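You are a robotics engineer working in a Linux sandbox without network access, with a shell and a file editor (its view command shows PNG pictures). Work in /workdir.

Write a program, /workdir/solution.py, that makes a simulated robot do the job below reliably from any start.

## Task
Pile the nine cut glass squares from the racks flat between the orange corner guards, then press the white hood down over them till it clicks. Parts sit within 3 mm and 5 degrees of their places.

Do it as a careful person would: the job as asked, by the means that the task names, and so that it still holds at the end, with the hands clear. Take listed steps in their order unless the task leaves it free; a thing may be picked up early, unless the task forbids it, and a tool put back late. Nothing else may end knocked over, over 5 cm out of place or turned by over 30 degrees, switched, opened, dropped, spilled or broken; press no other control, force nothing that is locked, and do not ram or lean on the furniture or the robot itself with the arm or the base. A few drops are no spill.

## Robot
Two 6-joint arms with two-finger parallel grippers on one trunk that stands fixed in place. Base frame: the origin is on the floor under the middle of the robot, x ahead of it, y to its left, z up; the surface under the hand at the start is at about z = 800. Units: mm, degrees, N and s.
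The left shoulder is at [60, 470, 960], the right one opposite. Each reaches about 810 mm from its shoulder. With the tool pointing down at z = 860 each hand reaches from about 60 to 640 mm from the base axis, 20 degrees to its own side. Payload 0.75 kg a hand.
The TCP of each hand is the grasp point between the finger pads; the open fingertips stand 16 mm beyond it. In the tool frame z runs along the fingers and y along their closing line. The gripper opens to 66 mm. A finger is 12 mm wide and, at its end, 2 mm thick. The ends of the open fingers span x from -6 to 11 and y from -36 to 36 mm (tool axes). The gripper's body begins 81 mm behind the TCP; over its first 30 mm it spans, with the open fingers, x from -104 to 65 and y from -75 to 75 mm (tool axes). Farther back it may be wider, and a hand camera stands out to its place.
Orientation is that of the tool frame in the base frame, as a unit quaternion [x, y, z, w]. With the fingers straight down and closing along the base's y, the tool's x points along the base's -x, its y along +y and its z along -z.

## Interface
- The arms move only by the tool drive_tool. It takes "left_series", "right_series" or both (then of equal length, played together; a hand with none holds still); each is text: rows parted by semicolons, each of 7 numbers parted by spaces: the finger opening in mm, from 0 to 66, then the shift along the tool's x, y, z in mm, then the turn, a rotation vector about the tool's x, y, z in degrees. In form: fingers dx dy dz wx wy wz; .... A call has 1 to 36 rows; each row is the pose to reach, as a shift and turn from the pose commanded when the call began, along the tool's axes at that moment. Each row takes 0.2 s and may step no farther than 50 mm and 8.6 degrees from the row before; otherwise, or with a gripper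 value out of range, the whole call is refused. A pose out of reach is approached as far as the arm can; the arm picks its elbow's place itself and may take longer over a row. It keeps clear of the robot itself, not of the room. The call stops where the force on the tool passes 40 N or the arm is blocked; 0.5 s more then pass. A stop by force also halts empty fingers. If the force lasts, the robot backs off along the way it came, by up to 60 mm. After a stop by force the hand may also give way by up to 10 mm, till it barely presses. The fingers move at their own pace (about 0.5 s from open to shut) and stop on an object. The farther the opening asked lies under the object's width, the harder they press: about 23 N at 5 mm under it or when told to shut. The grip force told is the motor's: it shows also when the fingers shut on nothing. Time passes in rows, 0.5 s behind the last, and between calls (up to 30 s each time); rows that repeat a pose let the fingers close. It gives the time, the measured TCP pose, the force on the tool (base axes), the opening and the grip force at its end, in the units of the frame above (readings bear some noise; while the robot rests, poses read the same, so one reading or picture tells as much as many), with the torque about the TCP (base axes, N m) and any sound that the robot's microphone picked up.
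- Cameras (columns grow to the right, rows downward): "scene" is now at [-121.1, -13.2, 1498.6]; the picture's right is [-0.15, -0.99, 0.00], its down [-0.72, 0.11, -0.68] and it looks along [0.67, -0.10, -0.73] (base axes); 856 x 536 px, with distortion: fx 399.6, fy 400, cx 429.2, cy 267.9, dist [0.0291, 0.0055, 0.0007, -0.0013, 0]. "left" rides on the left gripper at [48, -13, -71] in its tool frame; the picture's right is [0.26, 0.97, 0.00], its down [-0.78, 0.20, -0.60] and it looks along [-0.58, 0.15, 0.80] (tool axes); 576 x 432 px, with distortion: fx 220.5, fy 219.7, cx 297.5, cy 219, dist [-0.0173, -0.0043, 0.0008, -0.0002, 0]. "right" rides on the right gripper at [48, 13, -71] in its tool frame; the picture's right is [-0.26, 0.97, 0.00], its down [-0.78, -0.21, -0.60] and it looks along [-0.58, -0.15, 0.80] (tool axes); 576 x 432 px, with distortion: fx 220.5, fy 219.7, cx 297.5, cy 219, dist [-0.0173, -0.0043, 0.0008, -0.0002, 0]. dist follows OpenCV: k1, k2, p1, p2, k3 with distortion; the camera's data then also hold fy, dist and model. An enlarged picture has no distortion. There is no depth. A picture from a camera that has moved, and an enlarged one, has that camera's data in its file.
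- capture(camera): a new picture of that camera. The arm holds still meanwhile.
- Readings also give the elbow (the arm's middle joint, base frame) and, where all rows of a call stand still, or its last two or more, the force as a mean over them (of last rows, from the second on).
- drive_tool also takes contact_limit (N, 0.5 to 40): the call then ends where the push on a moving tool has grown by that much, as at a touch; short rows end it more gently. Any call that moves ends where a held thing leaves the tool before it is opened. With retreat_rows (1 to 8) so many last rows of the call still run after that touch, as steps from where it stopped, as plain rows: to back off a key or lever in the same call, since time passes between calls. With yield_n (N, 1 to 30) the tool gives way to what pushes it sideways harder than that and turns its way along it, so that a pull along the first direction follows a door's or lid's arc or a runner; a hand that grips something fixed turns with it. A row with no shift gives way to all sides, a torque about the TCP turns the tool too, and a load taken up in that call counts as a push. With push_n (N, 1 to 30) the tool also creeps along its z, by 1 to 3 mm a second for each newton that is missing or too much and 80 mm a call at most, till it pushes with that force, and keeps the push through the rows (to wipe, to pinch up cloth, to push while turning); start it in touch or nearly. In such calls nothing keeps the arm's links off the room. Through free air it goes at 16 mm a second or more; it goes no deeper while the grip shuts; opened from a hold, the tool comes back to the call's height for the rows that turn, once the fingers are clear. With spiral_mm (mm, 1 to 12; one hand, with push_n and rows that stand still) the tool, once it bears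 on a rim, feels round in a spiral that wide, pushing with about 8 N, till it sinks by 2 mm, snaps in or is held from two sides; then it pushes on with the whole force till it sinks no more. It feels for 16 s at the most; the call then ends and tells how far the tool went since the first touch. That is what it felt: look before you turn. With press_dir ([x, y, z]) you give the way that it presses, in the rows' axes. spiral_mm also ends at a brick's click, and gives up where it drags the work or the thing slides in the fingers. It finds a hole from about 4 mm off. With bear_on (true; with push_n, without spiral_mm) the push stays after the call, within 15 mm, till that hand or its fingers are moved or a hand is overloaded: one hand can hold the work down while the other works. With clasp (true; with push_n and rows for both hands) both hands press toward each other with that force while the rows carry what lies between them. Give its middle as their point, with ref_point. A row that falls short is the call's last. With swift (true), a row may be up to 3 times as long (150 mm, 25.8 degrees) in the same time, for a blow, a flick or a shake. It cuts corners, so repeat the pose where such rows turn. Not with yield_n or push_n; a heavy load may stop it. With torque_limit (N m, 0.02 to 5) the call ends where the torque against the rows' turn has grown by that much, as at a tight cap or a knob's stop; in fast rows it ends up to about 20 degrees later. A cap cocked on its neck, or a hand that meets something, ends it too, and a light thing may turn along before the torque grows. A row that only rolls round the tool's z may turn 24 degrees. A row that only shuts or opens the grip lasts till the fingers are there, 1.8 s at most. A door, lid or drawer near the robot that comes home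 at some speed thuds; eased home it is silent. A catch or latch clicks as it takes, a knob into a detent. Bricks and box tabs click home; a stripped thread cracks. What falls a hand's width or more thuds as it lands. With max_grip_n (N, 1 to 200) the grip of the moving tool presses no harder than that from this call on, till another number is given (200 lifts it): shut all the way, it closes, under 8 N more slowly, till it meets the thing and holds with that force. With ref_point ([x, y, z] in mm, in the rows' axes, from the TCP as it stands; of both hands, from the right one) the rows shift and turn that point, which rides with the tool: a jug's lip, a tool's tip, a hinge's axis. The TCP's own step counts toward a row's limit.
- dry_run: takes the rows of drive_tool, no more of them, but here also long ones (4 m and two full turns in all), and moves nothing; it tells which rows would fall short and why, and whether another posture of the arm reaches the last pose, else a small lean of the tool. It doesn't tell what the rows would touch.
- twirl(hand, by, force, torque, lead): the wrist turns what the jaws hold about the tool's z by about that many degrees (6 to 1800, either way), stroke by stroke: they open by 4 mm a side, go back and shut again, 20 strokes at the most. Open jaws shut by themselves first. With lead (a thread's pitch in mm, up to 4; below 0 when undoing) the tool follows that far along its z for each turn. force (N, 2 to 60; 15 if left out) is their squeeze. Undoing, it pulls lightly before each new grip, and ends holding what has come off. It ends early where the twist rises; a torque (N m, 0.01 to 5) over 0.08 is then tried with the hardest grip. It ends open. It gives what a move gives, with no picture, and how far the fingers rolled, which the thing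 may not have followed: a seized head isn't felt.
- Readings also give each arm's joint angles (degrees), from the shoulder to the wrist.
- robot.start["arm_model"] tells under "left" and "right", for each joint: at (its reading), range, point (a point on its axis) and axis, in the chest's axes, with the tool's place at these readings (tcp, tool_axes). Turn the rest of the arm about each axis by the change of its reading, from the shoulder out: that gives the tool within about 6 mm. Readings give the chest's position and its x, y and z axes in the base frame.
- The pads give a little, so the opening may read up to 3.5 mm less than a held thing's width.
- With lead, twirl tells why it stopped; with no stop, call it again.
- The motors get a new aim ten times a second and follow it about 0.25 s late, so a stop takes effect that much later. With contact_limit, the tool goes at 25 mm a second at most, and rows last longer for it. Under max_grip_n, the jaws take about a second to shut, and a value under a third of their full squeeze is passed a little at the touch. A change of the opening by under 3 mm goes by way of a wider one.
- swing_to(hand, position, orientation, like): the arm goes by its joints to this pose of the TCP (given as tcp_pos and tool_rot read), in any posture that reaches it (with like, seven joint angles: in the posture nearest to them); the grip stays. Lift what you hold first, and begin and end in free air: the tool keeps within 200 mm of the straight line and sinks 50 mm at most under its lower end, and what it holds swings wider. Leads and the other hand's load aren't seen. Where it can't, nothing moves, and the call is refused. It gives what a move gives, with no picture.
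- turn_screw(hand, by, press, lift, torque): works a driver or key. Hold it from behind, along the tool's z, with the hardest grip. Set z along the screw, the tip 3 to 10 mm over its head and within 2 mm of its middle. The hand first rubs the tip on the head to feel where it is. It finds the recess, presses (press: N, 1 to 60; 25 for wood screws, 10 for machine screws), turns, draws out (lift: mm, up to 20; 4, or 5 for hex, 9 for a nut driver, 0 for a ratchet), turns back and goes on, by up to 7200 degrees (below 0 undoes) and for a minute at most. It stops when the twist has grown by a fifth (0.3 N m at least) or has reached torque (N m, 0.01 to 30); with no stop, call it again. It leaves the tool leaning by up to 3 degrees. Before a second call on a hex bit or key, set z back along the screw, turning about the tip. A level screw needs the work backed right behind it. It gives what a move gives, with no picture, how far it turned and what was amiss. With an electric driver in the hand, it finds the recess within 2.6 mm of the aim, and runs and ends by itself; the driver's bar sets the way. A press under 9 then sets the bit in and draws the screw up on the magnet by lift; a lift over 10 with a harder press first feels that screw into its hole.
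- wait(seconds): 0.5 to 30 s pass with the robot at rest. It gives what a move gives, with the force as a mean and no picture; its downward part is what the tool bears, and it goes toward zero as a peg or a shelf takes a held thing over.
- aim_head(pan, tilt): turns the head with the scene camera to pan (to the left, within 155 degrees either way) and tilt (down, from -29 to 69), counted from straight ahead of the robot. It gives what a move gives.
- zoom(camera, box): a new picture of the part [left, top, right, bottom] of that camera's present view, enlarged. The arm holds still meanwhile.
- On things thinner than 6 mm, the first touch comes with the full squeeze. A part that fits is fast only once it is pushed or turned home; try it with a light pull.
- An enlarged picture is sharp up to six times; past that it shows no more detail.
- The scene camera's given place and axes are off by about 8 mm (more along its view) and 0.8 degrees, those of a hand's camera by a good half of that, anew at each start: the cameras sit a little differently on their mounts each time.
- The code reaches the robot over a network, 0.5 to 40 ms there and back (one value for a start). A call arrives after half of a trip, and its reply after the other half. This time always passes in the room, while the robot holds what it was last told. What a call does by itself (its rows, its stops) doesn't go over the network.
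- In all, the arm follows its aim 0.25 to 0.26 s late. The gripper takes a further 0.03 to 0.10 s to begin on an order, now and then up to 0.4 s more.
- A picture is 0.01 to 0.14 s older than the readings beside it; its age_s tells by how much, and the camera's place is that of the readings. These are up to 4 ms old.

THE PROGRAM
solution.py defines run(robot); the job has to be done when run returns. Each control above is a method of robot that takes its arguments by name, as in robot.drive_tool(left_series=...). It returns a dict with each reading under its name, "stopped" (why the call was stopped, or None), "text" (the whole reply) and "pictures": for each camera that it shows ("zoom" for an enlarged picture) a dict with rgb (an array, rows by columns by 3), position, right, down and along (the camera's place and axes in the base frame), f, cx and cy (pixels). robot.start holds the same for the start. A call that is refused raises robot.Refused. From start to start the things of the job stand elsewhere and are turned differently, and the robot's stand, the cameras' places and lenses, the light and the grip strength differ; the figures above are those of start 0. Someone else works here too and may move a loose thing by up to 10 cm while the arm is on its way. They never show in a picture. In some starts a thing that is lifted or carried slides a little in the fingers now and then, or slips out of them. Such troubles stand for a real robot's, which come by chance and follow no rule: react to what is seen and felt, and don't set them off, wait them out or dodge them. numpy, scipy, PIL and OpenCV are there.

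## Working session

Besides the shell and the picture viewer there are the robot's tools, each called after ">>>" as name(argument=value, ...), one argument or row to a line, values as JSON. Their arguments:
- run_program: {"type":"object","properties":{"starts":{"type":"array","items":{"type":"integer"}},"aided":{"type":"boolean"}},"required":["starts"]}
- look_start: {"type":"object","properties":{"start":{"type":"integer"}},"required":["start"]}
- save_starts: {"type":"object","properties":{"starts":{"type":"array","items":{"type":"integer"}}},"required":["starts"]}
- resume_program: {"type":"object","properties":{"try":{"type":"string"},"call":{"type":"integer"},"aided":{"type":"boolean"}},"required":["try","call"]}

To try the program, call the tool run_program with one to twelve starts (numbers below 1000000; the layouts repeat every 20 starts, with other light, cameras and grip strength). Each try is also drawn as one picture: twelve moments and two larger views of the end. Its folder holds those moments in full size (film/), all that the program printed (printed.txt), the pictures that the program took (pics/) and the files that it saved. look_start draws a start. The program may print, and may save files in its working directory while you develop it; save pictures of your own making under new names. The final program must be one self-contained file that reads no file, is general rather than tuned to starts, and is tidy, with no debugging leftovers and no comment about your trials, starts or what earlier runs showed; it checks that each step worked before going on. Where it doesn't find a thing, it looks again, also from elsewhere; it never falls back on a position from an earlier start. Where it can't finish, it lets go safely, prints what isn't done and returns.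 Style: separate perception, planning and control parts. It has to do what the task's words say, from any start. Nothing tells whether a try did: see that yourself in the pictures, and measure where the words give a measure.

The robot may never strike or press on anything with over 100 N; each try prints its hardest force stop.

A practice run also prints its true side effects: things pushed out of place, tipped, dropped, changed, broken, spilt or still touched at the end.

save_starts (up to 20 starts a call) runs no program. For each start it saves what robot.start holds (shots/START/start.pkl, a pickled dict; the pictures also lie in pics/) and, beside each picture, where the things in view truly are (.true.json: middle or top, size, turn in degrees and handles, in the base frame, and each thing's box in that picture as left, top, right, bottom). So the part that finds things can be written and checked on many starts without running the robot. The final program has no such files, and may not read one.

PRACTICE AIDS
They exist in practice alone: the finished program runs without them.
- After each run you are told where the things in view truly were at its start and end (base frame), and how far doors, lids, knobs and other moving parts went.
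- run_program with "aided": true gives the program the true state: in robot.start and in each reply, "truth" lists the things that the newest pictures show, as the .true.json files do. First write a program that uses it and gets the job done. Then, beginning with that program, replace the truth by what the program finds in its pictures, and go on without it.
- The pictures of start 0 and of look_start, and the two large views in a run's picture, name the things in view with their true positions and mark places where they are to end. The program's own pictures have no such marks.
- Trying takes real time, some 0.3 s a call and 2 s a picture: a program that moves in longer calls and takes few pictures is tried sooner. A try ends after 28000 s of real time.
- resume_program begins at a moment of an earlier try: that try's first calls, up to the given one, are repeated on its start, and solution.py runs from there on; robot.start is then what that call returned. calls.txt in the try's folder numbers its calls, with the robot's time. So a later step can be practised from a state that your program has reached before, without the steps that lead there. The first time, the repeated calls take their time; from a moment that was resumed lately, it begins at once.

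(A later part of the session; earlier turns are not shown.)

```bash
cd /workdir && sed -n 1,380p src/d_control.py
```

```text
# =============================================================================
# Control
# =============================================================================

class Trouble(Exception):
    """A step did not work."""


class Load:
    """What a hand carries: a body, its pose in the tool's frame, and its poses on the way up from its place."""

    def __init__(self, body, held, way):
        self.body, self.held, self.gripped, self.way = body, held, held, way

    lift = property(lambda self: self.way @ inverse(self.held))


class Arm:
    """Moves one arm along paths of postures, and makes up for its joints' friction.

    Each joint rests behind its aim by a lag that depends on the way it last turned, and the shoulder's also on
    how far the arm leans out. The lags are learnt as it goes.
    """

    FAST, GENTLE, SLOW = 130.0, 50.0, 25.0      # mm a second
    ROW_TIME, MOST_ROWS = 0.2, 30
    LAGS = ((-0.16, -1.46, -0.92, -0.4, -0.37, -0.27), (0.14, 0.1, 0.0, 0.44, 0.29, 0.23))
    LEAN_LAGS, LOAD_LAG = (-1.77, -0.53), -0.23

    def __init__(self, robot, belief, hand):
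        self.robot, self.belief, self.hand = robot, belief, hand
        self.camera = HandCamera(robot, belief, hand)
        self.kinematics = self.camera.kinematics
        self.lags = np.array(self.LAGS)
        self.asked_opening = WIDE_OPEN
        self.reply = robot.start
        self.aim, self.aim_known = self.reading, False
        self.load, self.heard = None, ""

    reading = property(lambda self: tool_reading(self.reply, self.hand))
    opening = property(lambda self: self.reply[self.hand + "_opening"])
    offsets = property(lambda self: self.belief[self.hand, "joints"])
    joints = property(lambda self: self.kinematics.solve(self.reading) + self.offsets)
    pose = property(lambda self: self.kinematics.tool(self.joints))

    def swing(self, tool):
        """Go to a pose in free air by the robot's own means; from then on the aim is known."""
        try:
            reply = self.robot.swing_to(hand=self.hand, position=tool[:3, 3].tolist(),
                                        orientation=Rotation.from_matrix(tool[:3, :3]).as_quat().tolist(),
                                        like=np.insert(self.kinematics.solve(tool), 2, 0).tolist())
        except self.robot.Refused:
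            return False
        self.reply = reply
        self.aim, self.aim_known = (self.reading, False) if reply["stopped"] else (tool, True)
        return self.aim_known

    def send(self, aims):
        far, angle = gap(self.aim, aims[0])
        aims = [*line(self.aim, aims[0], int(max(far / 40, angle / 7)) + 1), *aims[1:]]
        rows = [(self.asked_opening, *to_step(inverse(self.aim) @ aim)) for aim in aims]
        series = "; ".join(" ".join(f"{value:.2f}" for value in row) for row in rows)
        self.reply = self.robot.drive_tool(**{self.hand + "_series": series})
        self.aim = aims[-1]
        self.heard += str(self.reply.get("heard") or "")
        if self.reply["stopped"]:
            self.aim, self.aim_known = self.reading, False
            raise Trouble(f"the {self.hand} arm was stopped: {self.reply['stopped']}")

    def follow(self, postures, speed, free=True):
        """Go through these postures. In free air, what is left of the way at the end corrects the lags."""
        path = np.vstack([self.joints, postures])
        if self.kinematics.slack(postures).min() < min(0, self.kinematics.slack(self.joints) - 1):
            raise Trouble(f"a pose is out of the {self.hand} arm's reach")
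        tools = self.kinematics.tool(path)
        way = np.cumsum([0] + [max(far, 4.5 * angle) + 1e-6 for far, angle in map(gap, tools, tools[1:])])
        pieces = int(way[-1] / (speed * self.ROW_TIME * (self.MOST_ROWS - 3))) + 1
        count = int(way[-1] / pieces / (speed * self.ROW_TIME)) + 3
        pace = np.minimum(1, np.minimum(np.arange(count) + 0.5, np.arange(count)[::-1] + 0.5) / 2)
        for piece in range(pieces):
            marks = way[-1] * (piece + np.cumsum(pace) / pace.sum()) / pieces
            rows = np.column_stack([np.interp(marks, way, joint) for joint in path.T])
            self.push_through(rows, free)

    def push_through(self, rows, free):
        sides, side = [], np.zeros(6)
        for change in np.diff(np.vstack([self.joints, rows]), axis=0):
            side = np.clip(side + change / 0.12, -1, 1)
            sides.append(side)
        lags = np.tile(self.lags[:, None], (1, len(rows), 1))
        lean = np.sin(np.radians(rows[:, 1] - self.offsets[1] + self.kinematics.crook))
        lags[..., 1] += np.outer(self.LEAN_LAGS, lean) + self.LOAD_LAG * bool(self.load)
        middle, band = rows + lags.mean(axis=0), (lags[1] - lags[0]) / 2
        aims = middle + band * np.array(sides)
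        self.send(self.kinematics.tool(np.vstack([aims, aims[-1], middle[-1]]) - self.offsets))
        if free:
            left = np.clip(rows[-1] - self.joints, -0.8, 0.8)
            self.lags += 0.35 * left * [side < -0.7, side > 0.7]
            self.lags = self.lags.mean(axis=0) + np.outer((-1, 1), np.maximum((self.lags[1] - self.lags[0]) / 2, 0.08))

    def through(self, tools, speed, free=True):
        """Go straight from pose to pose."""
        poses = np.concatenate([line(a, b, 6) for a, b in zip([self.pose, *tools], tools)])
        self.follow(self.kinematics.solve(poses), speed, free)

    def miss(self, goal, points):
        """How far these points on the tool are from where the goal puts them; height counts half."""
        return np.linalg.norm((apply(goal, points) - apply(self.pose, points)) * (1, 1, 0.5), axis=1).max()

    def settle(self, goal, points, tolerance, speed=GENTLE):
        for _ in range(6):
            if self.miss(goal, points) <= tolerance:
                break
            self.through([goal], speed)
        return self.miss(goal, points)

    def sink(self, goal):
        """Go slowly down to a pose; return how far above it the tool is held up."""
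        self.through([goal], self.SLOW, False)
        return self.pose[2, 3] - goal[2, 3]

    def grip(self, opening):
        self.asked_opening = opening
        self.send([self.aim])

    def calibrate_camera(self):
        shots = [(self.camera.whole, self.opening)]
        for opening in (Pick.OPENING, WIDE_OPEN):
            self.grip(opening)
            shots.insert(0, (self.camera.capture(), self.opening))
        if not self.camera.calibrate(shots):
            raise Trouble(f"the fingers do not show in the {self.hand} camera")

    def points(self):
        """Points on the gripper and its load, in the tool's frame."""
        return carrying(self.load.body, self.load.held, self.opening) if self.load else gripper_points(WIDE_OPEN)

    def bodies(self):
        """What the arm hides from the scene camera: groups of bodies, each with its pose."""
        forearm, tool = self.kinematics.links(self.joints)
        hand = [box(*spans) for spans in GRIPPER_BODY] + [box(both(40), both(40), (-230, -81))]
        hand += [body for side in (-1, 1) for body in finger_bodies(side, self.opening)]
        hand += [self.load.body.moved(self.load.held)] if self.load else []
        return (hand, tool), ([box(both(40), both(40), (-330, 30))], forearm)


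class Job:
    """The job's steps. Each checks its outcome, and returns the step that follows or raises Trouble."""

    MOST_SETBACKS = 6       # in a row, with no pane laid between them
    HEAD_VIEWS = ((0, 47), (-14, 54), (14, 41))

    def __init__(self, robot):
        self.failures = Trouble, robot.Refused, np.linalg.LinAlgError
        self.belief = Belief()
        self.belief.put("level", [BOARD_Z], spread(1.5))
        self.room = Room(self.belief)
        self.scene = SceneCamera(robot, self.belief)
        self.arms = {hand: Arm(robot, self.belief, hand) for hand in RACKS}
        self.arm = self.arms["left"]
        self.pick = self.lay = self.cover = None
        self.released = None        # the last pane's pose in the tool's frame, once it was let go on the pile
        self.step, self.setbacks = self.get_ready, 0
        self.ready, self.flat, self.finished = False, 0, False

    # ---- Moving --------------------------------------------------------------

    def route(self, tool):
        arm = self.arm
        route = plan_route(self.room, arm.kinematics, arm.joints, arm.kinematics.solve(tool), arm.points())
        if route is None:
            raise Trouble(f"there is no free way for the {arm.hand} arm")
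        return route

    def travel(self, tool):
        self.arm.follow(self.route(tool), self.arm.FAST)

    @staticmethod
    def parking(arm):
        return shift(300, -520 * arm.kinematics.sense, 1150) @ turn("y", 180)

    def park(self):
        if gap(self.arm.pose, self.parking(self.arm))[0] > 60:
            self.travel(self.parking(self.arm))
        if not self.arm.aim_known:
            self.arm.swing(self.parking(self.arm))

    def step_aside(self, tool):
        """Go to this pose if there is a way to it, or else park."""
        try:
            route = self.route(tool)
        except Trouble:
            return self.park()
        self.arm.follow(route, self.arm.FAST)

    def employ(self, hand):
        """Work with this arm from now on, and keep the other out of the way."""
        if hand != self.arm.hand:
            self.park()
            self.arm = self.arms[hand]

    def rise(self):
        """Lift the tool and its load clear of the work, as straight up as the arm can."""
        arm = self.arm
        lack = shortfall(apply(arm.pose, arm.points())[:, 2].min(), BOARD_Z + PANE_TOP + 20)
        inward = unit(arm.kinematics.root[:3, 3] - arm.pose[:3, 3]) * (1, 1, 0)
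        for share in (0, 0.15, 0.3, 0.6) if lack else ():
            goal = shift(*(lack * (UP + share * inward))) @ arm.pose
            if arm.kinematics.slack(arm.kinematics.solve(goal)) > 0:
                return arm.through([goal], arm.GENTLE, False)

    def let_go(self, opening):
        """Open the jaws and draw them back off the load."""
        arm = self.arm
        arm.load = None
        arm.grip(opening)
        arm.through([shift(z=20) @ arm.pose @ shift(z=-35)], arm.GENTLE, False)

    # ---- Looking -------------------------------------------------------------

    def overview(self, points, behind_racks=True):
        """The scene camera's enlarged picture of these points, with the arm and the racked panes' edges masked."""
        picture = self.scene.hide(self.scene.zoom(points), *self.arm.bodies())
        return self.scene.hide(picture, (pane_rims(self.room.slots), self.room.board)) if behind_racks else picture

    def base_overview(self):
        return self.overview(outline(self.room.base, PLINTH_HALF + 10, GUARD_TOP + 10))

    def rack_overview(self, slots):
        corners = [(x, y + side, z) for x, y in slots for side in both(PANE_SIDE / 2) for z in (RACK_TOP, PANE_TOP)]
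        return self.overview(apply(self.room.board, corners), behind_racks=False)

    def locate(self, name, model, centre, spans, step, yaws):
        """Find a thing with the scene camera: first within these spans round a pose, then farther off."""
        for look, view in enumerate(self.HEAD_VIEWS):
            if look:
                self.scene.aim(*view)
            xs, ys = (np.arange(-span - 60 * look, span + 60 * look + 1, size) for span, size in zip(spans, step))
            corners = np.vstack([part.solid.corners for part in model.parts])
            region = np.vstack([corners + (x, y, 0) for x in xs[[0, -1]] for y in ys[[0, -1]]])
            picture = self.overview(apply(centre, 0.85 * region), behind_racks=name != "board")
            if self.scene.scan(picture, name, model, centre, xs, ys, yaws):
                return
        raise Trouble(f"the {name} is not to be seen")

    def survey(self):
        """Find the racks, the base and the hood, or make sure that they are where they were."""
        room, scene, quarter = self.room, self.scene, np.arange(-45, 45, 6)
        scene.aim(*self.HEAD_VIEWS[0])
        known = "board" in self.belief.groups
        if known and room.slots:
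            self.belief.loosen("board", adrift(3, 0.5))
            known = not scene.sight(self.rack_overview(room.slots), "board", rack_model(room.slots)).contrary
        if not known:
            self.locate("board", rack_model(room.slots), shift(430, 20, BOARD_Z), (130, 200), (4, 12), np.arange(-8, 9))
        if room.hood_is != "on":
            self.locate("base", base_model(room.piled), room.board @ shift(20), (150, 130), (5, 5), quarter)
        if room.hood_is == "aside":
            about = shift(*room.hood[:2, 3], BOARD_Z) if "hood" in self.belief.groups else room.board @ shift(70, -190)
            self.locate("hood", hood_model(), about, (110, 130), (5, 5), quarter)

    def take_stock(self):
        """A pane that has left the fingers is on the pile if that has grown; if not, it is sought in its slot again."""
        room = self.room
        if room.piled + len(room.slots) < PANE_COUNT:
            if self.pile_is_flat(room.piled + 1):
                room.piled += 1
            else:
                room.restock(self.pick.slot)

    def look(self, name, model, enlarged=None):
        """Sight a thing with the hand's camera; if it does not show, once more from a little aside."""
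        arm = self.arm
        for again in (False, True):
            if again:
                arm.through([shift(z=10) @ arm.pose @ shift(0, 0, -15) @ turn("z", 8)], arm.GENTLE)
            picture = arm.camera.capture()
            if arm.load and not again:
                self.check_load(picture)
            if enlarged is not None:
                picture = arm.camera.zoom(enlarged)
            fit = arm.camera.sight(self.unobstructed(picture), name, model)
            if fit.clear:
                return fit
        raise Trouble(f"the {name} is not where it was")

    def unobstructed(self, picture):
        arm = self.arm
        return arm.camera.hide(picture, arm.opening, [arm.load.body.moved(arm.load.held)] if arm.load else [])

    def look_at_base(self):
        self.look("base", base_model(self.room.piled), outline(self.room.base, GUARD_OUTER + 8, GUARD_TOP))

    def check_load(self, picture, knocked=False):
        """See how the load lies between the fingers now. Sheen may bleach half of a pane's green edge."""
        arm, load, is_pane = self.arm, self.arm.load, self.room.hood_is != "carried"
        if is_pane:
            model, doubts = pane_model(load.held, arm.opening), [doubt + knocked * KNOCK for doubt in PANE_GRIP]
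        else:
            picture, model, doubts = arm.camera.hide(picture, arm.opening), hood_model(), HOOD_GRIP
        fit, slid = arm.camera.follow_load(picture, model, load.gripped, doubts)
        if arm.opening < 1.5 or not (fit.support > 0.48 if is_pane else fit.clear):
            raise Trouble("the load does not show between the fingers")
        load.held, load.gripped = fit.pose, fit.pose if slid or knocked else load.gripped

    def bring(self, goal, corners, tolerance):
        """Bring these corners of the load over the guards. goal() is asked anew, for the load may slide meanwhile."""
        arm = self.arm
        for _ in range(4):
            arm.settle(goal(), apply(arm.load.held, corners), tolerance)
            picture = arm.camera.capture()
            self.check_load(picture)
            if arm.camera.sight(self.unobstructed(picture), "base", base_model(self.room.piled)).contrary:
                raise Trouble("the base is not where it was")
            if arm.miss(goal(), apply(arm.load.held, corners)) < tolerance + 0.8:
                return
        raise Trouble("the load cannot be brought in line with the guards")

    def pile_is_flat(self, count):
        """Whether the pile's top is as high as so many panes make it, and has no corner up on a guard."""
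        picture = self.base_overview()
        self.belief.loosen("base", adrift(1.5, 0.7))
        guards = self.scene.sight(picture, "base", base_model(count))
        if guards.contrary:
            raise Trouble("the base is not where it was")
        model = pile_model(count, inverse(guards.pose)[:3, 3])
        doubts = [spread(0.8, 0.8, 3, lean, lean, 0.7) for lean in (0.4, 2.5)]
        top = max((Search(picture, model, guards.pose, doubt).best(3) for doubt in doubts), key=lambda fit: fit.support)
        middle, lean = top.step[2], np.radians(np.abs(top.step[3:5]).sum())
        return (guards.clear and top.support > 0.68 and top.found.min() > 12
                and -2.3 < middle < 3.2 and middle + lean * PANE_SIDE / 2 < 5)

    def hood_sits(self):
        """Whether the hood is down over the guards."""
        seat = self.room.base @ shift(z=PLINTH_TOP)
        picture = self.overview(outline(seat, HOOD_HALF + 15, KNOB_TOP))
        fit = self.scene.find(picture, hood_model(), seat, spread(2, 2, 3, 1, 1, 1))
        return fit.clear and max(gap(fit.pose, seat)) < 7

    # ---- The panes -----------------------------------------------------------

    def get_ready(self):
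        for arm in self.arms.values():
            if not arm.swing(self.parking(arm)):
                raise Trouble(f"the {arm.hand} arm does not get out of the way")
            arm.calibrate_camera()
        self.survey()
        self.ready = True
        return self.take_pane

    def pane_plans(self, slots):
        """The ways from these slots to the base, each as its cost, the hand and the pinch."""
        return [(plan[0] + 12 * (arm is not self.arm), hand, plan[1]) for hand, arm in self.arms.items()
                for slot in slots if (plan := plan_pane(self.room, arm.kinematics, arm.camera.mount[:3, 3], slot))]

    def handy_slots(self):
        """The free slots from which a pane could be brought to the base."""
        return [slot for slot in self.room.free_slots if self.pane_plans([slot])]

    def choose_pane(self):
        """The hand and the pinch for the next pane: the foremost of a rack, or any, or one to move to a handy slot."""
        room = self.room
        plans = self.pane_plans([rack[0] for rack in room.racked.values() if rack]) or self.pane_plans(room.slots)
        if plans:
            return min(plans)[1:]
        handy = self.handy_slots()
        picks = [(cost, hand, pick, lifted) for hand, arm in self.arms.items() for slot in room.slots
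                 for cost, pick, lifted in rate_picks(room, arm.kinematics, slot)]
        for _, hand, pick, lifted in sorted(picks):
            if plan_return(room, self.arms[hand].kinematics, pick.held, lifted, handy):
                return hand, pick
        raise Trouble("no arm can bring another pane to the base")

    def take_pane(self):
        hand, pick = self.choose_pane()
        self.employ(hand)
        arm, room, self.pick, self.lay, self.released = self.arm, self.room, pick, None, None
        rack = next(slots for slots in room.racked.values() if pick.slot in slots)
        tips = [(x, 0, FINGER_TIP) for x in both(20)]
        for back in (110, 50) if len(rack) in map(len, RACKS.values()) or self.setbacks else (50,):
```

```bash
cd /workdir && sed -n 380,720p src/d_control.py
```

```text
        for back in (110, 50) if len(rack) in map(len, RACKS.values()) or self.setbacks else (50,):
            self.travel(pick.tool(room.board, back))
            fit = self.look("board", rack_model(rack))
        if fit.found[rack.index(pick.slot)] < 0.4 * fit.sought[rack.index(pick.slot)]:
            raise Trouble("a pane is not in its slot")
        arm.grip(pick.OPENING)
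        arm.settle(pick.tool(room.board, 32), tips, 2.5)
        if arm.settle(pick.tool(room.board), tips, 1.3) > 4:
            raise Trouble("the fingers do not get round the pane")
        arm.load = Load(pane_body(), self.pinch(pick), pick.way(room.board))
        rack.remove(pick.slot)
        arm.through(arm.load.lift[1:], arm.GENTLE)
        return self.lay_pane

    def pinch(self, pick):
        """Shut the jaws on a pane; return its pose in the tool's frame. Both its ends show only while they are open."""
        arm, standing = self.arm, pick.way(self.room.board)[0]
        model = pane_model(inverse(arm.pose) @ standing, arm.opening, PANE_TOP - RACK_TOP)
        fit = arm.camera.find(arm.camera.capture(), model, standing, spread(3, 2, 3, 1, 0.7, 1))
        arm.grip(0)
        if not PANE_THICK - 3.5 < arm.opening < PANE_THICK + 2:
            raise Trouble("the fingers shut on no pane")
        held = from_step(to_step(inverse(arm.pose) @ (fit.pose if fit.clear else standing)) * (1, 0, 1, 0, 1, 0))
        fit = arm.camera.find_held(arm.camera.capture(), pane_model(held, arm.opening, PANE_TOP - RACK_TOP), held,
                                   spread(0.5, 0.8, 0.2, 1, 0.2, 0.7))
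        return fit.pose if fit.clear else held

    def lay_pane(self):
        arm, room, load = self.arm, self.room, self.arm.load
        camera, floor = arm.camera.mount[:3, 3], pile_top(room.piled)
        lay = self.lay = plan_lay(room, arm.kinematics, camera, load.held, arm.joints)
        if lay is None:
            return self.pass_on
        self.travel(lay.viewing(room.base, load.held, camera))
        self.look_at_base()
        approach = [lay.holding(room.base, load.held, height, lay.GAP) for height in (lay.ABOVE, lay.ENTRY + 12)]
        arm.through(approach, arm.GENTLE)
        base = self.stand_pane(floor)
        arm.load, self.released = None, load.held
        room.piled += 1
        lack = lay.release_depth(floor) - grip_depth(load.held)
        if abs(lack) > 3.5:
            arm.grip(PANE_THICK + 5)
            self.released = load.held @ shift(z=-lack)
            arm.sink(lay.holding(base, self.released, floor, 1.5))
        arm.grip(WIDE_OPEN)
        self.ease_down(lay.lowering(base, self.released, floor), arm.GENTLE)
        self.step_aside(load.lift[-1])
        return self.check_pile

    def stand_pane(self, floor):
        """Stand the pane on the pile by the far guards; return the base's pose, shifted as the pane found it.

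        A corner that is caught on a guard stays higher than the other, so the next try is made toward the lower one.
        """
        arm, room, lay, load, aside = self.arm, self.room, self.lay, self.arm.load, np.eye(4)
        holding = lambda height, gap: lay.holding(aside @ room.base, load.held, height, gap)
        for _ in range(5):
            self.bring(lambda: holding(lay.ENTRY, lay.GAP), LOWER_CORNERS, 1.4)
            above = holding(lay.ENTRY + 4, lay.GAP)
            if self.lower_pane(holding, floor):
                return aside @ room.base
            self.check_load(arm.camera.capture(), knocked=True)
            low, high = sorted(apply(arm.pose @ load.held, LOWER_CORNERS), key=lambda corner: corner[2])
            aside = shift(*3.5 * unit(low - high)[:2]) @ aside
            arm.through([above], arm.SLOW, False)
            self.check_load(arm.camera.capture(), knocked=True)
        raise Trouble("the pane does not go down between the guards")

    def lower_pane(self, holding, floor):
        """Tell whether the pane gets past the guards' tops and stands on the pile.

        One that is caught holds the tool up, or levers the jaws apart.
        """
        arm, load, pried = self.arm, self.arm.load, self.arm.opening + 1.5
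        stages = int(np.ceil((GUARD_TOP - 6 - floor) / 12))
        for height in np.linspace(max(GUARD_TOP - 12, floor + 2), floor + 5, stages):
            if arm.sink(holding(height, self.lay.GAP - 1)) > 5 or arm.opening > pried:
                return False
        for _ in range(2):
            arm.through([holding(floor + 3, 2), holding(floor, 1.5)], arm.SLOW, False)
            self.check_load(arm.camera.capture(), knocked=arm.opening > pried)
            corners = apply(load.held, LOWER_CORNERS)
            if apply(inverse(self.room.base) @ arm.pose, corners)[:, 2].max() > GUARD_TOP - 5:
                break
            if arm.miss(holding(floor, 1.5), corners) < 4:
                return True
        return False

    def ease_down(self, way, speed):
        """Take the lower finger down this way with the pane's edge on it, and draw it out."""
        arm, floor = self.arm, pile_top(self.room.piled - 1)
        arm.through(way, speed, False)
        high = arm.pose[2, 3] - way[-1][2, 3]
        if high > 1.5:
            arm.through([shift(z=-min(high, 4) / 2) @ way[-1]], arm.SLOW, False)
        *out, up = self.lay.leaving(self.room.base, self.released, floor)
        arm.through(out, arm.SLOW / 2, False)
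        arm.through([up], arm.FAST)

    def reseat_pane(self):
        """Ease the last pane off the near guards, where the finger may have left it."""
        arm = self.arm
        above, behind, *way = self.lay.reseating(self.room.base, self.released, pile_top(self.room.piled - 1))
        self.travel(above)
        self.look_at_base()
        arm.through([behind], arm.GENTLE)
        arm.settle(behind, [(0, 0, FINGER_TIP)], 1.0)
        self.ease_down(way, arm.SLOW / 2)
        self.park()

    def check_pile(self):
        room = self.room
        if room.piled and not self.pile_is_flat(room.piled):
            self.park()
            if self.released is not None and self.setbacks < 3 and not self.pile_is_flat(room.piled):
                self.reseat_pane()
            if not self.pile_is_flat(room.piled):
                raise Trouble("the last pane does not lie flat")
        if room.piled > self.flat:
            self.flat, self.setbacks = room.piled, 0
        if self.scene.sight(self.overview(outline(room.hood, HOOD_HALF + 15, KNOB_TOP)), "hood", hood_model()).contrary:
            raise Trouble("the hood is not where it was")
        return self.take_pane if room.slots else self.take_hood

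    # ---- The hood ------------------------------------------------------------

    @property
    def clicked(self):
        """Whether the hood's catch was heard to take, and has not popped open since."""
        return self.arm.heard.rfind("snap") > self.arm.heard.rfind("pop")

    def clasp_knob(self, hood):
        arm, cover = self.arm, self.cover
        if arm.settle(cover.tool(hood), [(x, 0, 0) for x in both(20)], 1.5) > 4:
            raise Trouble("the fingers do not get round the knob")
        arm.grip(0)
        if not 2 * KNOB_RADIUS - 8 < arm.opening < 2 * KNOB_RADIUS + 3:
            raise Trouble("the fingers shut on no knob")
        arm.load = Load(hood_body(), cover.held, cover.way(hood))

    def choose_cover(self):
        """The hand and the grip for the hood, and the place to move it to first if no arm gets to the base with it."""
        shoulders = np.array([arm.kinematics.root[:3, 3] for arm in self.arms.values()])
        for place in (None, *self.room.free_places(shoulders)[:6]):
            plans = [(*plan, hand) for hand, arm in self.arms.items()
                     if (plan := plan_hood(self.room, arm.kinematics, place))]
            if plans:
                return *min(plans)[1:], place
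        raise Trouble("no arm can bring the hood to the base")

    def take_hood(self):
        cover, hand, place = self.choose_cover()
        self.employ(hand)
        arm, room, self.cover = self.arm, self.room, cover
        if place is None:
            self.travel(cover.setting(room.base)[0])
            self.look_at_base()
        self.travel(cover.viewing(room.hood))
        self.look("hood", hood_model())
        arm.settle(cover.tool(room.hood, 15, 25), [(x, 0, 0) for x in both(20)], 3)
        self.look("hood", hood_model())
        self.clasp_knob(room.hood)
        room.hood_is = "carried"
        arm.through(arm.load.lift[1:], arm.GENTLE)
        self.check_load(arm.camera.capture())
        if place is None:
            return self.set_hood
        arm.load.way = cover.way(place @ turn("z", cover.side))
        return self.pass_on

    def lower_hood(self, height):
        """Aim the hood's rim at this height over the base; return the height that it got to."""
        arm = self.arm
        arm.through([self.cover.holding(self.room.base, arm.load.held, height)], arm.SLOW, False)
        return (inverse(self.room.base) @ arm.pose @ arm.load.held)[2, 3]

    def set_hood(self):
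        arm, room, cover = self.arm, self.room, self.cover
        self.travel(cover.holding(room.base, arm.load.held, cover.ABOVE))
        if self.scene.sight(self.base_overview(), "base", base_model(room.piled)).contrary:
            raise Trouble("the base is not where it was")
        arm.heard = ""
        for way in cover.ways_aside(room.base):
            holding = lambda height: cover.holding(shift(*way) @ room.base, arm.load.held, height)
            self.bring(lambda: holding(cover.ENTRY), hood_body().corners, 1.3)
            if arm.sink(holding(GUARD_TOP - 18)) < 7:
                break
            arm.through([holding(cover.ENTRY + 4)], arm.SLOW, False)
        else:
            raise Trouble("the hood is held up on the guards")
        arm.load.held = inverse(arm.pose) @ shift(*-way) @ arm.pose @ arm.load.held
        if all(self.lower_hood(PLINTH_TOP + height) > PLINTH_TOP + 21 for height in (14, 2)):
            raise Trouble("the hood does not go over the guards")
        room.hood_is = "on"
        return self.press_hood

    def press_hood(self):
        """Press till the catch takes. Some push stays till the jaws are open, for a light pull undoes the catch."""
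        arm, room = self.arm, self.room
        if not arm.load:
            seat = room.hood @ turn("z", self.cover.side)
            self.travel(self.cover.viewing(seat))
            arm.through([self.cover.tool(seat, 15, 25)], arm.GENTLE)
            self.clasp_knob(seat)
        for depth in (2, 10, 18, 28, 40):
            high = self.lower_hood(PLINTH_TOP - depth) - PLINTH_TOP
            if self.clicked or high > 10 and depth > 2:
                break
        arm.send(line(arm.aim, shift(z=shortfall(7, depth + high)) @ arm.aim, 4))
        self.let_go(WIDE_OPEN)
        return self.check_hood

    def check_hood(self):
        self.park()
        if not self.clicked:
            raise Trouble("the hood has not clicked")
        if not self.hood_sits():
            raise Trouble("the hood does not show on the base")
        self.finished = True

    # ---- Setbacks ------------------------------------------------------------

    def back_out(self):
        """Bring the arm clear of the work, with its load unless that is lost or is the hood on the base."""
        arm, room = self.arm, self.room
        if arm.load and (arm.opening < 1.5 or room.hood_is == "on"):
            arm.load = None
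        if not arm.load and arm.asked_opening == 0:
            self.let_go(WIDE_OPEN if self.cover else Pick.OPENING)
        self.rise()
        if not arm.load:
            arm.grip(WIDE_OPEN)
        self.park()

    def put_back(self):
        """Set the load down: the hood on the board, or a pane in a free slot."""
        if self.room.hood_is == "carried":
            self.stand_hood()
        else:
            self.rack_pane()
        self.back_out()

    def pass_on(self):
        """Set down a load that this arm cannot bring to the base, to be taken anew."""
        self.put_back()
        self.setbacks += 1
        return self.recover

    def stand_hood(self):
        """Lower the hood to its place. If it hangs askew and the arm cannot level it, the board does."""
        arm, load = self.arm, self.arm.load
        if arm.kinematics.slack(arm.kinematics.solve(load.lift)).min() < 2:
            load.held = self.cover.held
        self.travel(load.lift[-1])
        arm.settle(load.lift[-1], apply(load.held, hood_body().corners), 3)
        arm.through(load.lift[-2::-1], arm.GENTLE, False)
        self.belief["hood"][:2] = load.way[0, :2, 3]
        self.let_go(WIDE_OPEN)

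    def rack_pane(self):
        arm, room, load = self.arm, self.room, self.arm.load
        pick = (plan_return(room, arm.kinematics, load.held, arm.joints, self.handy_slots())
                or plan_return(room, arm.kinematics, load.held, arm.joints, room.free_slots))
        if pick is None:
            raise Trouble("the pane cannot be put back as it is held")
        load.way = pick.way(room.board)
        self.travel(load.lift[-1])
        for lower in (load.lift[2], load.lift[1]):
            picture = arm.camera.capture()
            self.check_load(picture)
            if room.slots:
                arm.camera.sight(self.unobstructed(picture), "board", rack_model(room.slots))
            arm.through([lower], arm.GENTLE)
        for way in np.outer((0, 1.5, -1.5, 3, -3, 4.5, -4.5), room.board[:3, 0]):
            inside, above = shift(*way) @ pick.way(room.board)[:2] @ inverse(load.held)
            arm.settle(above, apply(load.held, LOWER_CORNERS), 0.8)
            if arm.sink(shift(z=6) @ inside) < 6:
                arm.sink(inside)
                room.restock(pick.slot)
                return self.let_go(pick.OPENING)
            arm.through([above], arm.SLOW, False)
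        raise Trouble("the pane does not go into its slot")

    def recover(self):
        """Back out of a step that did not work, look round anew, and return the step to go on with."""
        arm, room = self.arm, self.room
        if not self.ready:
            return self.get_ready
        self.back_out()
        if arm.load:
            self.check_load(arm.camera.capture(), knocked=True)
            if self.setbacks % 2 == 0:
                self.put_back()
        if self.cover and not arm.load:
            self.scene.aim(*self.HEAD_VIEWS[self.setbacks % len(self.HEAD_VIEWS)])
            room.hood_is = "on" if self.clicked or self.hood_sits() else "aside"
        if room.hood_is == "on":
            return self.check_hood if self.clicked else self.press_hood
        self.belief.loosen((arm.hand, "joints"), spread([0.3] * 6))
        self.survey()
        if arm.load:
            return self.set_hood if room.hood_is == "carried" else self.lay_pane
        self.take_stock()
        return self.check_pile

    def give_up(self):
        """Put down what is held, get clear, and tell what is left to do."""
        try:
            if self.ready:
                self.back_out()
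            if self.arm.load:
                self.put_back()
        except self.failures as trouble:
            state = "still holds its load, for want of a safe place" if self.arm.load else "may not be clear"
            print(f"The {self.arm.hand} hand {state}: {trouble}.")
        left = PANE_COUNT - self.flat
        piling = f"piling {left} of the {PANE_COUNT} panes, and " if left else ""
        print(f"Not done: {piling}pressing the hood home.")

    def do(self):
        while self.step and self.setbacks <= self.MOST_SETBACKS:
            try:
                self.step = self.step()
            except self.failures as trouble:
                print(f"Setback: {trouble}.")
                self.room.failed.append(self.cover or self.lay or self.pick)
                self.step, self.setbacks = self.recover, self.setbacks + 1
        if self.finished:
            print("Done: the panes lie flat between the guards and the hood has clicked home.")
        else:
            self.give_up()


def run(robot):
    Job(robot).do()
```

```bash
cd /workdir && ls runs | tail -50 | tr '\n' ' '; echo; sed -n 1,110p runs/046_start629/log.txt | cut -c1-200; cat dev/exp_peek.py; cat dev/exp_512.py
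```

```text
038_start315 038_start316 038_start317 038_start319 038_start321 038_start325 039_start315 039_start335 039_start402 039_start404 039_start406 039_start408 039_start409 039_start411 039_start414 039_start418 039_start441 039_start457 040_start414 041_start414 042_start500 042_start503 042_start505 042_start507 042_start510 042_start512 042_start513 042_start514 042_start516 042_start518 042_start519 042_start534 043_start512 044_start512 045_start605 045_start609 045_start612 045_start614 046_start603 046_start616 046_start621 046_start625 046_start629 046_start632 046_start638 046_start645 046_start652 046_start658 047_start629 048_start629 
2 grip 24.0 23.7
4 grip 66.0 65.9
5 finger [0.2 -0.1 0.1 0.1 0.2 0.0] sup 0.99/151 z2 0 prior [1.6 1.6 1.6 0.5 0.5 0.5] 1.7s
5 finger [0.1 -0.1 -0.1 -0.0 -0.0 -0.1] sup 0.99/120 z2 0 prior [0.4 0.5 0.7 0.4 0.4 0.3] 1.0s
5 finger [-0.1 0.1 0.2 0.0 0.1 0.0] sup 0.97/151 z2 0 prior [0.4 0.4 0.7 0.3 0.3 0.3] 1.0s
7 grip 24.0 24.7
9 grip 66.0 65.6
10 finger [-0.0 -0.1 -0.1 0.1 -0.1 0.1] sup 0.95/168 z2 0 prior [1.6 1.6 1.6 0.5 0.5 0.5] 1.1s
10 finger [0.0 -0.0 -0.0 0.1 -0.1 0.1] sup 0.99/135 z2 0 prior [0.4 0.4 0.7 0.4 0.4 0.3] 1.0s
10 finger [-0.0 -0.0 0.1 0.0 0.0 -0.0] sup 0.97/169 z2 0 prior [0.4 0.4 0.6 0.3 0.3 0.3] 1.2s
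13 rack [4.6 -1.0 -4.7 -0.1 0.2 0.2] sup 0.82/356 z2 0 prior [24.1 24.1 13.3 0.8 0.8 3.1] 3.6s
14 base [5.1 -1.2 -4.5 0.1 0.2 -0.0] sup 0.93/204 z2 1 prior [22.8 24.5 4.9 0.7 0.5 3.1] 4.0s
15 hood [-2.2 -0.6 2.2 0.0 -0.0 -0.0] sup 0.89/342 z2 0 prior [21.8 22.7 3.7 3.0 3.0 3.1] 3.1s
15 PICK 0 left ((-90.0, 200.0), 0, -15, 0) 15.0s
17 rack [-11.1 10.0 -2.2 -0.1 1.6 -1.8] sup 0.95/419 z2 1 prior [17.6 27.8 14.0 3.0 3.0 3.1] 2.6s
19 rack [-0.2 0.1 -0.4 -0.1 0.1 -0.0] sup 0.98/408 z2 0 prior [1.0 1.4 1.2 0.6 0.5 0.4] 0.2s
20 grip 24.0 24.4
21 settle 1 moves, miss 1.1
23 settle 2 moves, miss 1.2
24 pane [-0.3 0.4 -0.3 -0.1 0.0 -0.1] sup 0.99/157 z2 0 prior [3.0 2.0 3.0 1.0 0.7 1.0] 0.9s
25 grip 0 4.7
26 pane [0.2 0.2 0.0 0.1 -0.0 0.0] sup 1.00/117 z2 0 prior [0.5 0.8 0.2 1.0 0.2 0.7] 0.1s
27 LAY Lay(side=0, flip=0, tilt=60)
29 pane [-0.0 -0.5 0.2 -1.9 -0.1 -0.5] sup 0.56/183 z2 13 prior [0.7 0.2 0.3 1.0 0.3 0.4] 0.4s
29 pane [-0.2 0.0 12.2 0.4 -0.1 0.0] sup 0.99/151 z2 3 prior [1.5 0.2 7.0 1.0 0.7 0.4] 0.6s
29 pane [-0.3 0.0 12.1 0.4 -1.1 0.2] sup 0.99/144 z2 3 prior [14.0 0.2 8.0 1.0 10.0 0.4] 1.5s
29 held change [-0.2 0.1 12.2 0.4 -0.1 0.0] in base [36.3 4.4 164.8 36.3 113.4 164.4]
30 base [2.5 4.2 -1.4 0.3 0.4 0.1] sup 0.93/275 z2 1 prior [10.4 13.1 2.3 0.9 0.5 0.7] 2.1s
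32 settle 1 moves, miss 1.3
33 pane [-0.1 -0.0 0.0 0.2 -0.0 0.0] sup 0.98/156 z2 0 prior [0.7 0.2 0.3 1.0 0.3 0.4] 0.5s
33 pane [-0.2 0.0 0.6 0.2 -0.1 0.1] sup 0.98/155 z2 0 prior [1.5 0.2 7.0 1.0 0.7 0.4] 0.6s
33 pane [-0.1 0.0 0.5 0.2 -0.7 0.2] sup 0.99/151 z2 0 prior [14.0 0.2 8.0 1.0 10.0 0.4] 1.5s
33 held change [-0.1 -0.0 0.0 0.2 -0.0 0.0] in base [45.7 -54.0 105.4 45.7 55.0 105.5]
33 base [0.3 0.3 0.1 -0.0 0.0 0.1] sup 0.82/56 z2 0 prior [1.0 0.9 1.3 0.4 0.3 0.3] 0.6s
34 contact move, off [1.4 -0.7 5.1] 0.6 deg op 4.8 24.3
35 pane [0.2 -0.3 0.1 -2.4 -3.0 -0.5] sup 0.97/176 z2 2 prior [0.7 0.5 0.5 4.1 5.0 0.6] 0.1s
35 pane [-1.0 -0.2 1.1 -4.4 -5.1 -0.4] sup 0.98/178 z2 3 prior [1.5 0.5 7.0 4.1 5.0 0.6] 0.2s
35 pane [-1.0 -0.2 1.0 -2.3 -5.0 -0.3] sup 0.98/174 z2 1 prior [14.0 0.5 8.0 4.1 11.2 0.6] 0.6s
35 held change [-1.0 -0.0 1.1 -4.6 -5.1 -0.5] in base [54.8 -67.1 101.8 59.3 41.4 92.2]
36 contact move, off [-0.5 -0.2 -0.7] 0.5 deg op 4.7 24.2
37 pane [-0.1 0.0 -0.0 -3.3 0.7 0.6] sup 1.00/125 z2 2 prior [0.7 0.5 0.5 4.1 5.0 0.6] 0.3s
37 pane [-0.4 -0.0 -0.1 -3.5 0.9 0.6] sup 1.00/125 z2 2 prior [1.5 0.5 7.0 4.1 5.0 0.6] 0.3s
37 pane [-1.3 0.1 1.1 -3.3 -0.3 0.6] sup 0.99/123 z2 2 prior [14.0 0.5 8.0 4.1 11.2 0.6] 0.8s
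37 held change [-0.1 0.2 -0.0 -3.3 0.7 0.6] in base [56.5 -63.2 121.2 60.7 45.5 114.5]
40 settle 3 moves, miss 1.4
41 pane [0.1 0.0 0.0 -0.1 0.0 0.1] sup 1.00/115 z2 0 prior [0.7 0.2 0.3 1.0 0.3 0.4] 0.2s
41 pane [0.1 0.0 1.3 -0.2 0.1 0.1] sup 1.00/113 z2 0 prior [1.5 0.2 7.0 1.0 0.7 0.4] 0.2s
41 pane [-3.0 0.0 0.7 -0.3 1.6 0.1] sup 0.97/120 z2 0 prior [14.0 0.2 8.0 1.0 10.0 0.4] 0.4s
41 held change [0.1 0.0 0.0 -0.1 0.0 0.1] in base [46.3 -51.9 106.3 46.7 57.1 106.2]
41 base [-0.0 0.3 0.1 -0.0 -0.0 0.0] sup 0.74/53 z2 0 prior [0.9 0.9 1.3 0.4 0.3 0.3] 0.2s
42 contact move, off [0.5 -0.1 -2.0] 0.3 deg op 4.7 23.7
43 contact move, off [-0.2 -0.2 -4.1] 0.3 deg op 4.7 24.5
44 contact move, off [-0.0 -0.5 -0.7] 0.2 deg op 4.7 23.8
45 contact move, off [0.3 0.0 3.1] 0.2 deg op 4.7 23.5
46 contact move, off [-0.6 -1.4 3.8] 0.3 deg op 4.7 23.8
47 pane [0.2 -0.0 0.0 0.1 0.0 -0.2] sup 0.98/114 z2 0 prior [0.7 0.2 0.3 1.0 0.3 0.4] 0.1s
47 pane [0.3 0.0 0.1 0.0 -0.0 -0.2] sup 0.99/115 z2 0 prior [1.5 0.2 7.0 1.0 0.7 0.4] 0.4s
47 pane [0.9 0.0 0.6 0.1 1.5 -0.2] sup 0.96/121 z2 0 prior [14.0 0.2 8.0 1.0 10.0 0.4] 1.2s
47 held change [0.1 -0.0 -0.0 0.3 -0.0 -0.3] in base [51.1 -52.5 50.3 50.9 56.5 49.5]
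48 grip 10.0 10.5
49 contact move, off [-0.1 0.1 -1.3] 0.3 deg op 10.5 0.4
50 grip 66.0 65.7
51 contact move, off [0.8 0.1 -0.2] 0.2 deg op 65.6 0.1
52 contact move, off [1.9 -0.2 1.0] 0.4 deg op 66.0 1.3
55 base [0.6 -0.2 -1.1 0.1 0.3 -0.0] sup 0.91/288 z2 1 prior [2.2 1.7 1.5 0.4 0.4 0.8] 1.6s
55 pile [-0.8 -0.8 -4.1 -0.1 -1.0 0.1] sup 0.86/118 z2 11 prior [0.8 0.8 3.0 0.4 0.4 0.7] 0.5s
55 pile [-0.5 -0.6 -4.4 -0.4 -1.4 -0.1] sup 0.84/117 z2 3 prior [0.8 0.8 3.0 2.5 2.5 0.7] 0.4s
57 base [0.1 -0.0 -0.3 0.1 0.2 0.0] sup 0.92/288 z2 0 prior [1.8 1.7 1.1 0.3 0.3 0.8] 0.3s
57 pile [-0.9 -0.8 -4.1 -0.1 -1.1 0.1] sup 0.83/118 z2 11 prior [0.8 0.8 3.0 0.4 0.4 0.7] 0.2s
57 pile [-0.5 -0.5 -4.4 -0.4 -1.4 -0.1] sup 0.81/117 z2 3 prior [0.8 0.8 3.0 2.5 2.5 0.7] 0.2s
57 SAID reseating
60 base [0.7 -0.6 -0.2 0.0 0.3 0.1] sup 0.84/257 z2 2 prior [1.3 1.2 1.2 0.4 0.3 0.4] 0.2s
64 settle 3 moves, miss 0.7
66 contact move, off [0.5 0.6 -0.7] 0.1 deg op 65.2 0.0
67 contact move, off [1.0 0.6 1.3] 0.4 deg op 65.8 0.7
70 base [-0.2 0.1 -0.2 0.0 0.2 -0.0] sup 0.95/290 z2 0 prior [1.8 1.6 1.0 0.3 0.3 0.7] 0.5s
70 pile [-0.9 -0.8 -4.1 -0.1 -1.1 0.2] sup 0.81/118 z2 12 prior [0.8 0.8 3.0 0.4 0.4 0.7] 0.8s
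70 pile [-0.5 -0.6 -4.3 -0.4 -1.5 -0.1] sup 0.79/118 z2 3 prior [0.8 0.8 3.0 2.5 2.5 0.7] 0.7s
70 SAID Setback: the last pane does not lie flat.
71 grip 66.0 65.4
74 rack [0.5 -0.9 0.4 0.1 -0.5 0.1] sup 0.90/596 z2 4 prior [3.2 3.4 1.0 0.3 0.3 0.6] 0.4s
75 base [0.0 -0.1 -0.1 0.1 0.0 -0.0] sup 0.90/205 z2 0 prior [20.6 20.3 0.9 0.3 0.3 3.0] 0.8s
76 hood [-1.8 -0.5 1.8 0.0 -0.0 -0.0] sup 0.88/350 z2 0 prior [20.3 20.8 3.2 3.0 3.0 3.0] 1.2s
76 stock 1 [(-54.0, 200.0), (-18.0, 200.0), (18.0, 200.0), (54.0, 200.0), (90.0, 200.0), (-116.0, -200.0), (-80.0, -200.0), (-44.0, -200.0)]
77 base [0.0 -0.1 -0.3 0.0 0.2 -0.0] sup 0.94/288 z2 0 prior [1.9 1.7 0.9 0.3 0.3 0.8] 0.6s
77 pile [-0.9 -0.8 -4.1 -0.1 -1.1 0.2] sup 0.82/118 z2 11 prior [0.8 0.8 3.0 0.4 0.4 0.7] 0.4s
77 pile [-0.5 -0.6 -4.4 -0.4 -1.4 -0.1] sup 0.81/118 z2 3 prior [0.8 0.8 3.0 2.5 2.5 0.7] 0.6s
78 base [-0.1 -0.0 -0.2 0.0 0.1 0.0] sup 0.95/290 z2 0 prior [1.8 1.7 0.8 0.3 0.3 0.8] 0.3s
78 pile [-0.9 -0.8 -4.1 -0.1 -1.1 0.2] sup 0.81/118 z2 12 prior [0.8 0.8 3.0 0.4 0.4 0.7] 0.2s
78 pile [-0.5 -0.6 -4.3 -0.4 -1.5 -0.1] sup 0.79/118 z2 3 prior [0.8 0.8 3.0 2.5 2.5 0.7] 0.2s
78 SAID reseating
81 base [0.1 -0.1 -0.1 0.0 0.3 0.1] sup 0.92/258 z2 1 prior [3.3 3.0 3.9 0.6 0.5 0.5] 0.2s
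85 settle 3 moves, miss 1.0
87 contact move, off [-0.3 1.9 -0.7] 0.2 deg op 65.4 0.1
88 contact move, off [1.0 0.5 1.8] 0.3 deg op 65.5 0.4
91 base [-0.0 0.0 -0.2 0.0 0.1 0.0] sup 0.95/290 z2 0 prior [1.7 1.7 0.8 0.3 0.3 0.8] 0.4s
91 pile [-0.9 -0.8 -4.1 -0.1 -1.1 0.2] sup 0.84/118 z2 12 prior [0.8 0.8 3.0 0.4 0.4 0.7] 0.6s
91 pile [-0.5 -0.6 -4.3 -0.4 -1.5 -0.1] sup 0.79/118 z2 3 prior [0.8 0.8 3.0 2.5 2.5 0.7] 0.5s
91 SAID Setback: the last pane does not lie flat.
92 grip 66.0 65.4
95 rack [0.1 -0.2 0.4 0.0 -0.5 0.0] sup 0.90/596 z2 3 prior [3.2 3.2 0.8 0.3 0.3 0.6] 0.8s
96 base [0.0 -0.0 -0.1 0.1 0.0 -0.0] sup 0.92/206 z2 0 prior [20.5 20.2 0.8 0.3 0.3 3.0] 1.0s
97 hood [-1.7 -0.5 1.8 0.0 -0.0 -0.0] sup 0.91/353 z2 0 prior [20.3 20.6 3.1 3.0 3.0 3.0] 1.8s
97 stock 1 [(-54.0, 200.0), (-18.0, 200.0), (18.0, 200.0), (54.0, 200.0), (90.0, 200.0), (-116.0, -200.0), (-80.0, -200.0), (-44.0, -200.0)]
98 base [-0.0 -0.1 -0.2 0.0 0.1 -0.0] sup 0.95/288 z2 0 prior [1.9 1.7 0.8 0.3 0.3 0.8] 0.4s
98 pile [-0.9 -0.8 -4.1 -0.1 -1.1 0.2] sup 0.83/118 z2 12 prior [0.8 0.8 3.0 0.4 0.4 0.7] 0.4s
98 pile [-0.5 -0.6 -4.3 -0.4 -1.5 -0.1] sup 0.81/118 z2 3 prior [0.8 0.8 3.0 2.5 2.5 0.7] 0.5s
99 base [-0.1 -0.0 -0.2 0.0 0.1 0.0] sup 0.95/290 z2 0 prior [1.8 1.7 0.8 0.3 0.3 0.8] 0.6s
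99 pile [-0.9 -0.8 -4.1 -0.1 -1.1 0.2] sup 0.82/118 z2 12 prior [0.8 0.8 3.0 0.4 0.4 0.7] 0.3s
99 pile [-0.5 -0.6 -4.3 -0.4 -1.5 -0.1] sup 0.79/118 z2 3 prior [0.8 0.8 3.0 2.5 2.5 0.7] 0.4s
import sys; sys.path.insert(0,'/workdir/dev')
from wrap import *
def run(robot):
    r=robot.zoom(camera='scene',box=[250,130,464,264])
    print([t for t in r.get('truth',[]) if abs(t['centre'][1]-161)<30 and t['centre'][0]<620])
    print(r['left_tcp_pos'],r['left_tool_rot'])
    robot.capture(camera='left')
import sys; sys.path.insert(0,'/workdir/dev')
from wrap import *
def fn(robot):
    job=restore(robot,'042_start512',317); arm=job.arm; robot.n=N[0]=340
    arm.reply=robot.start; arm.aim=shift(z=6)@arm.reading; arm.aim_known=False
    job.check_load(arm.camera.capture())
    job.do()
def run(robot): go(robot,fn)
```

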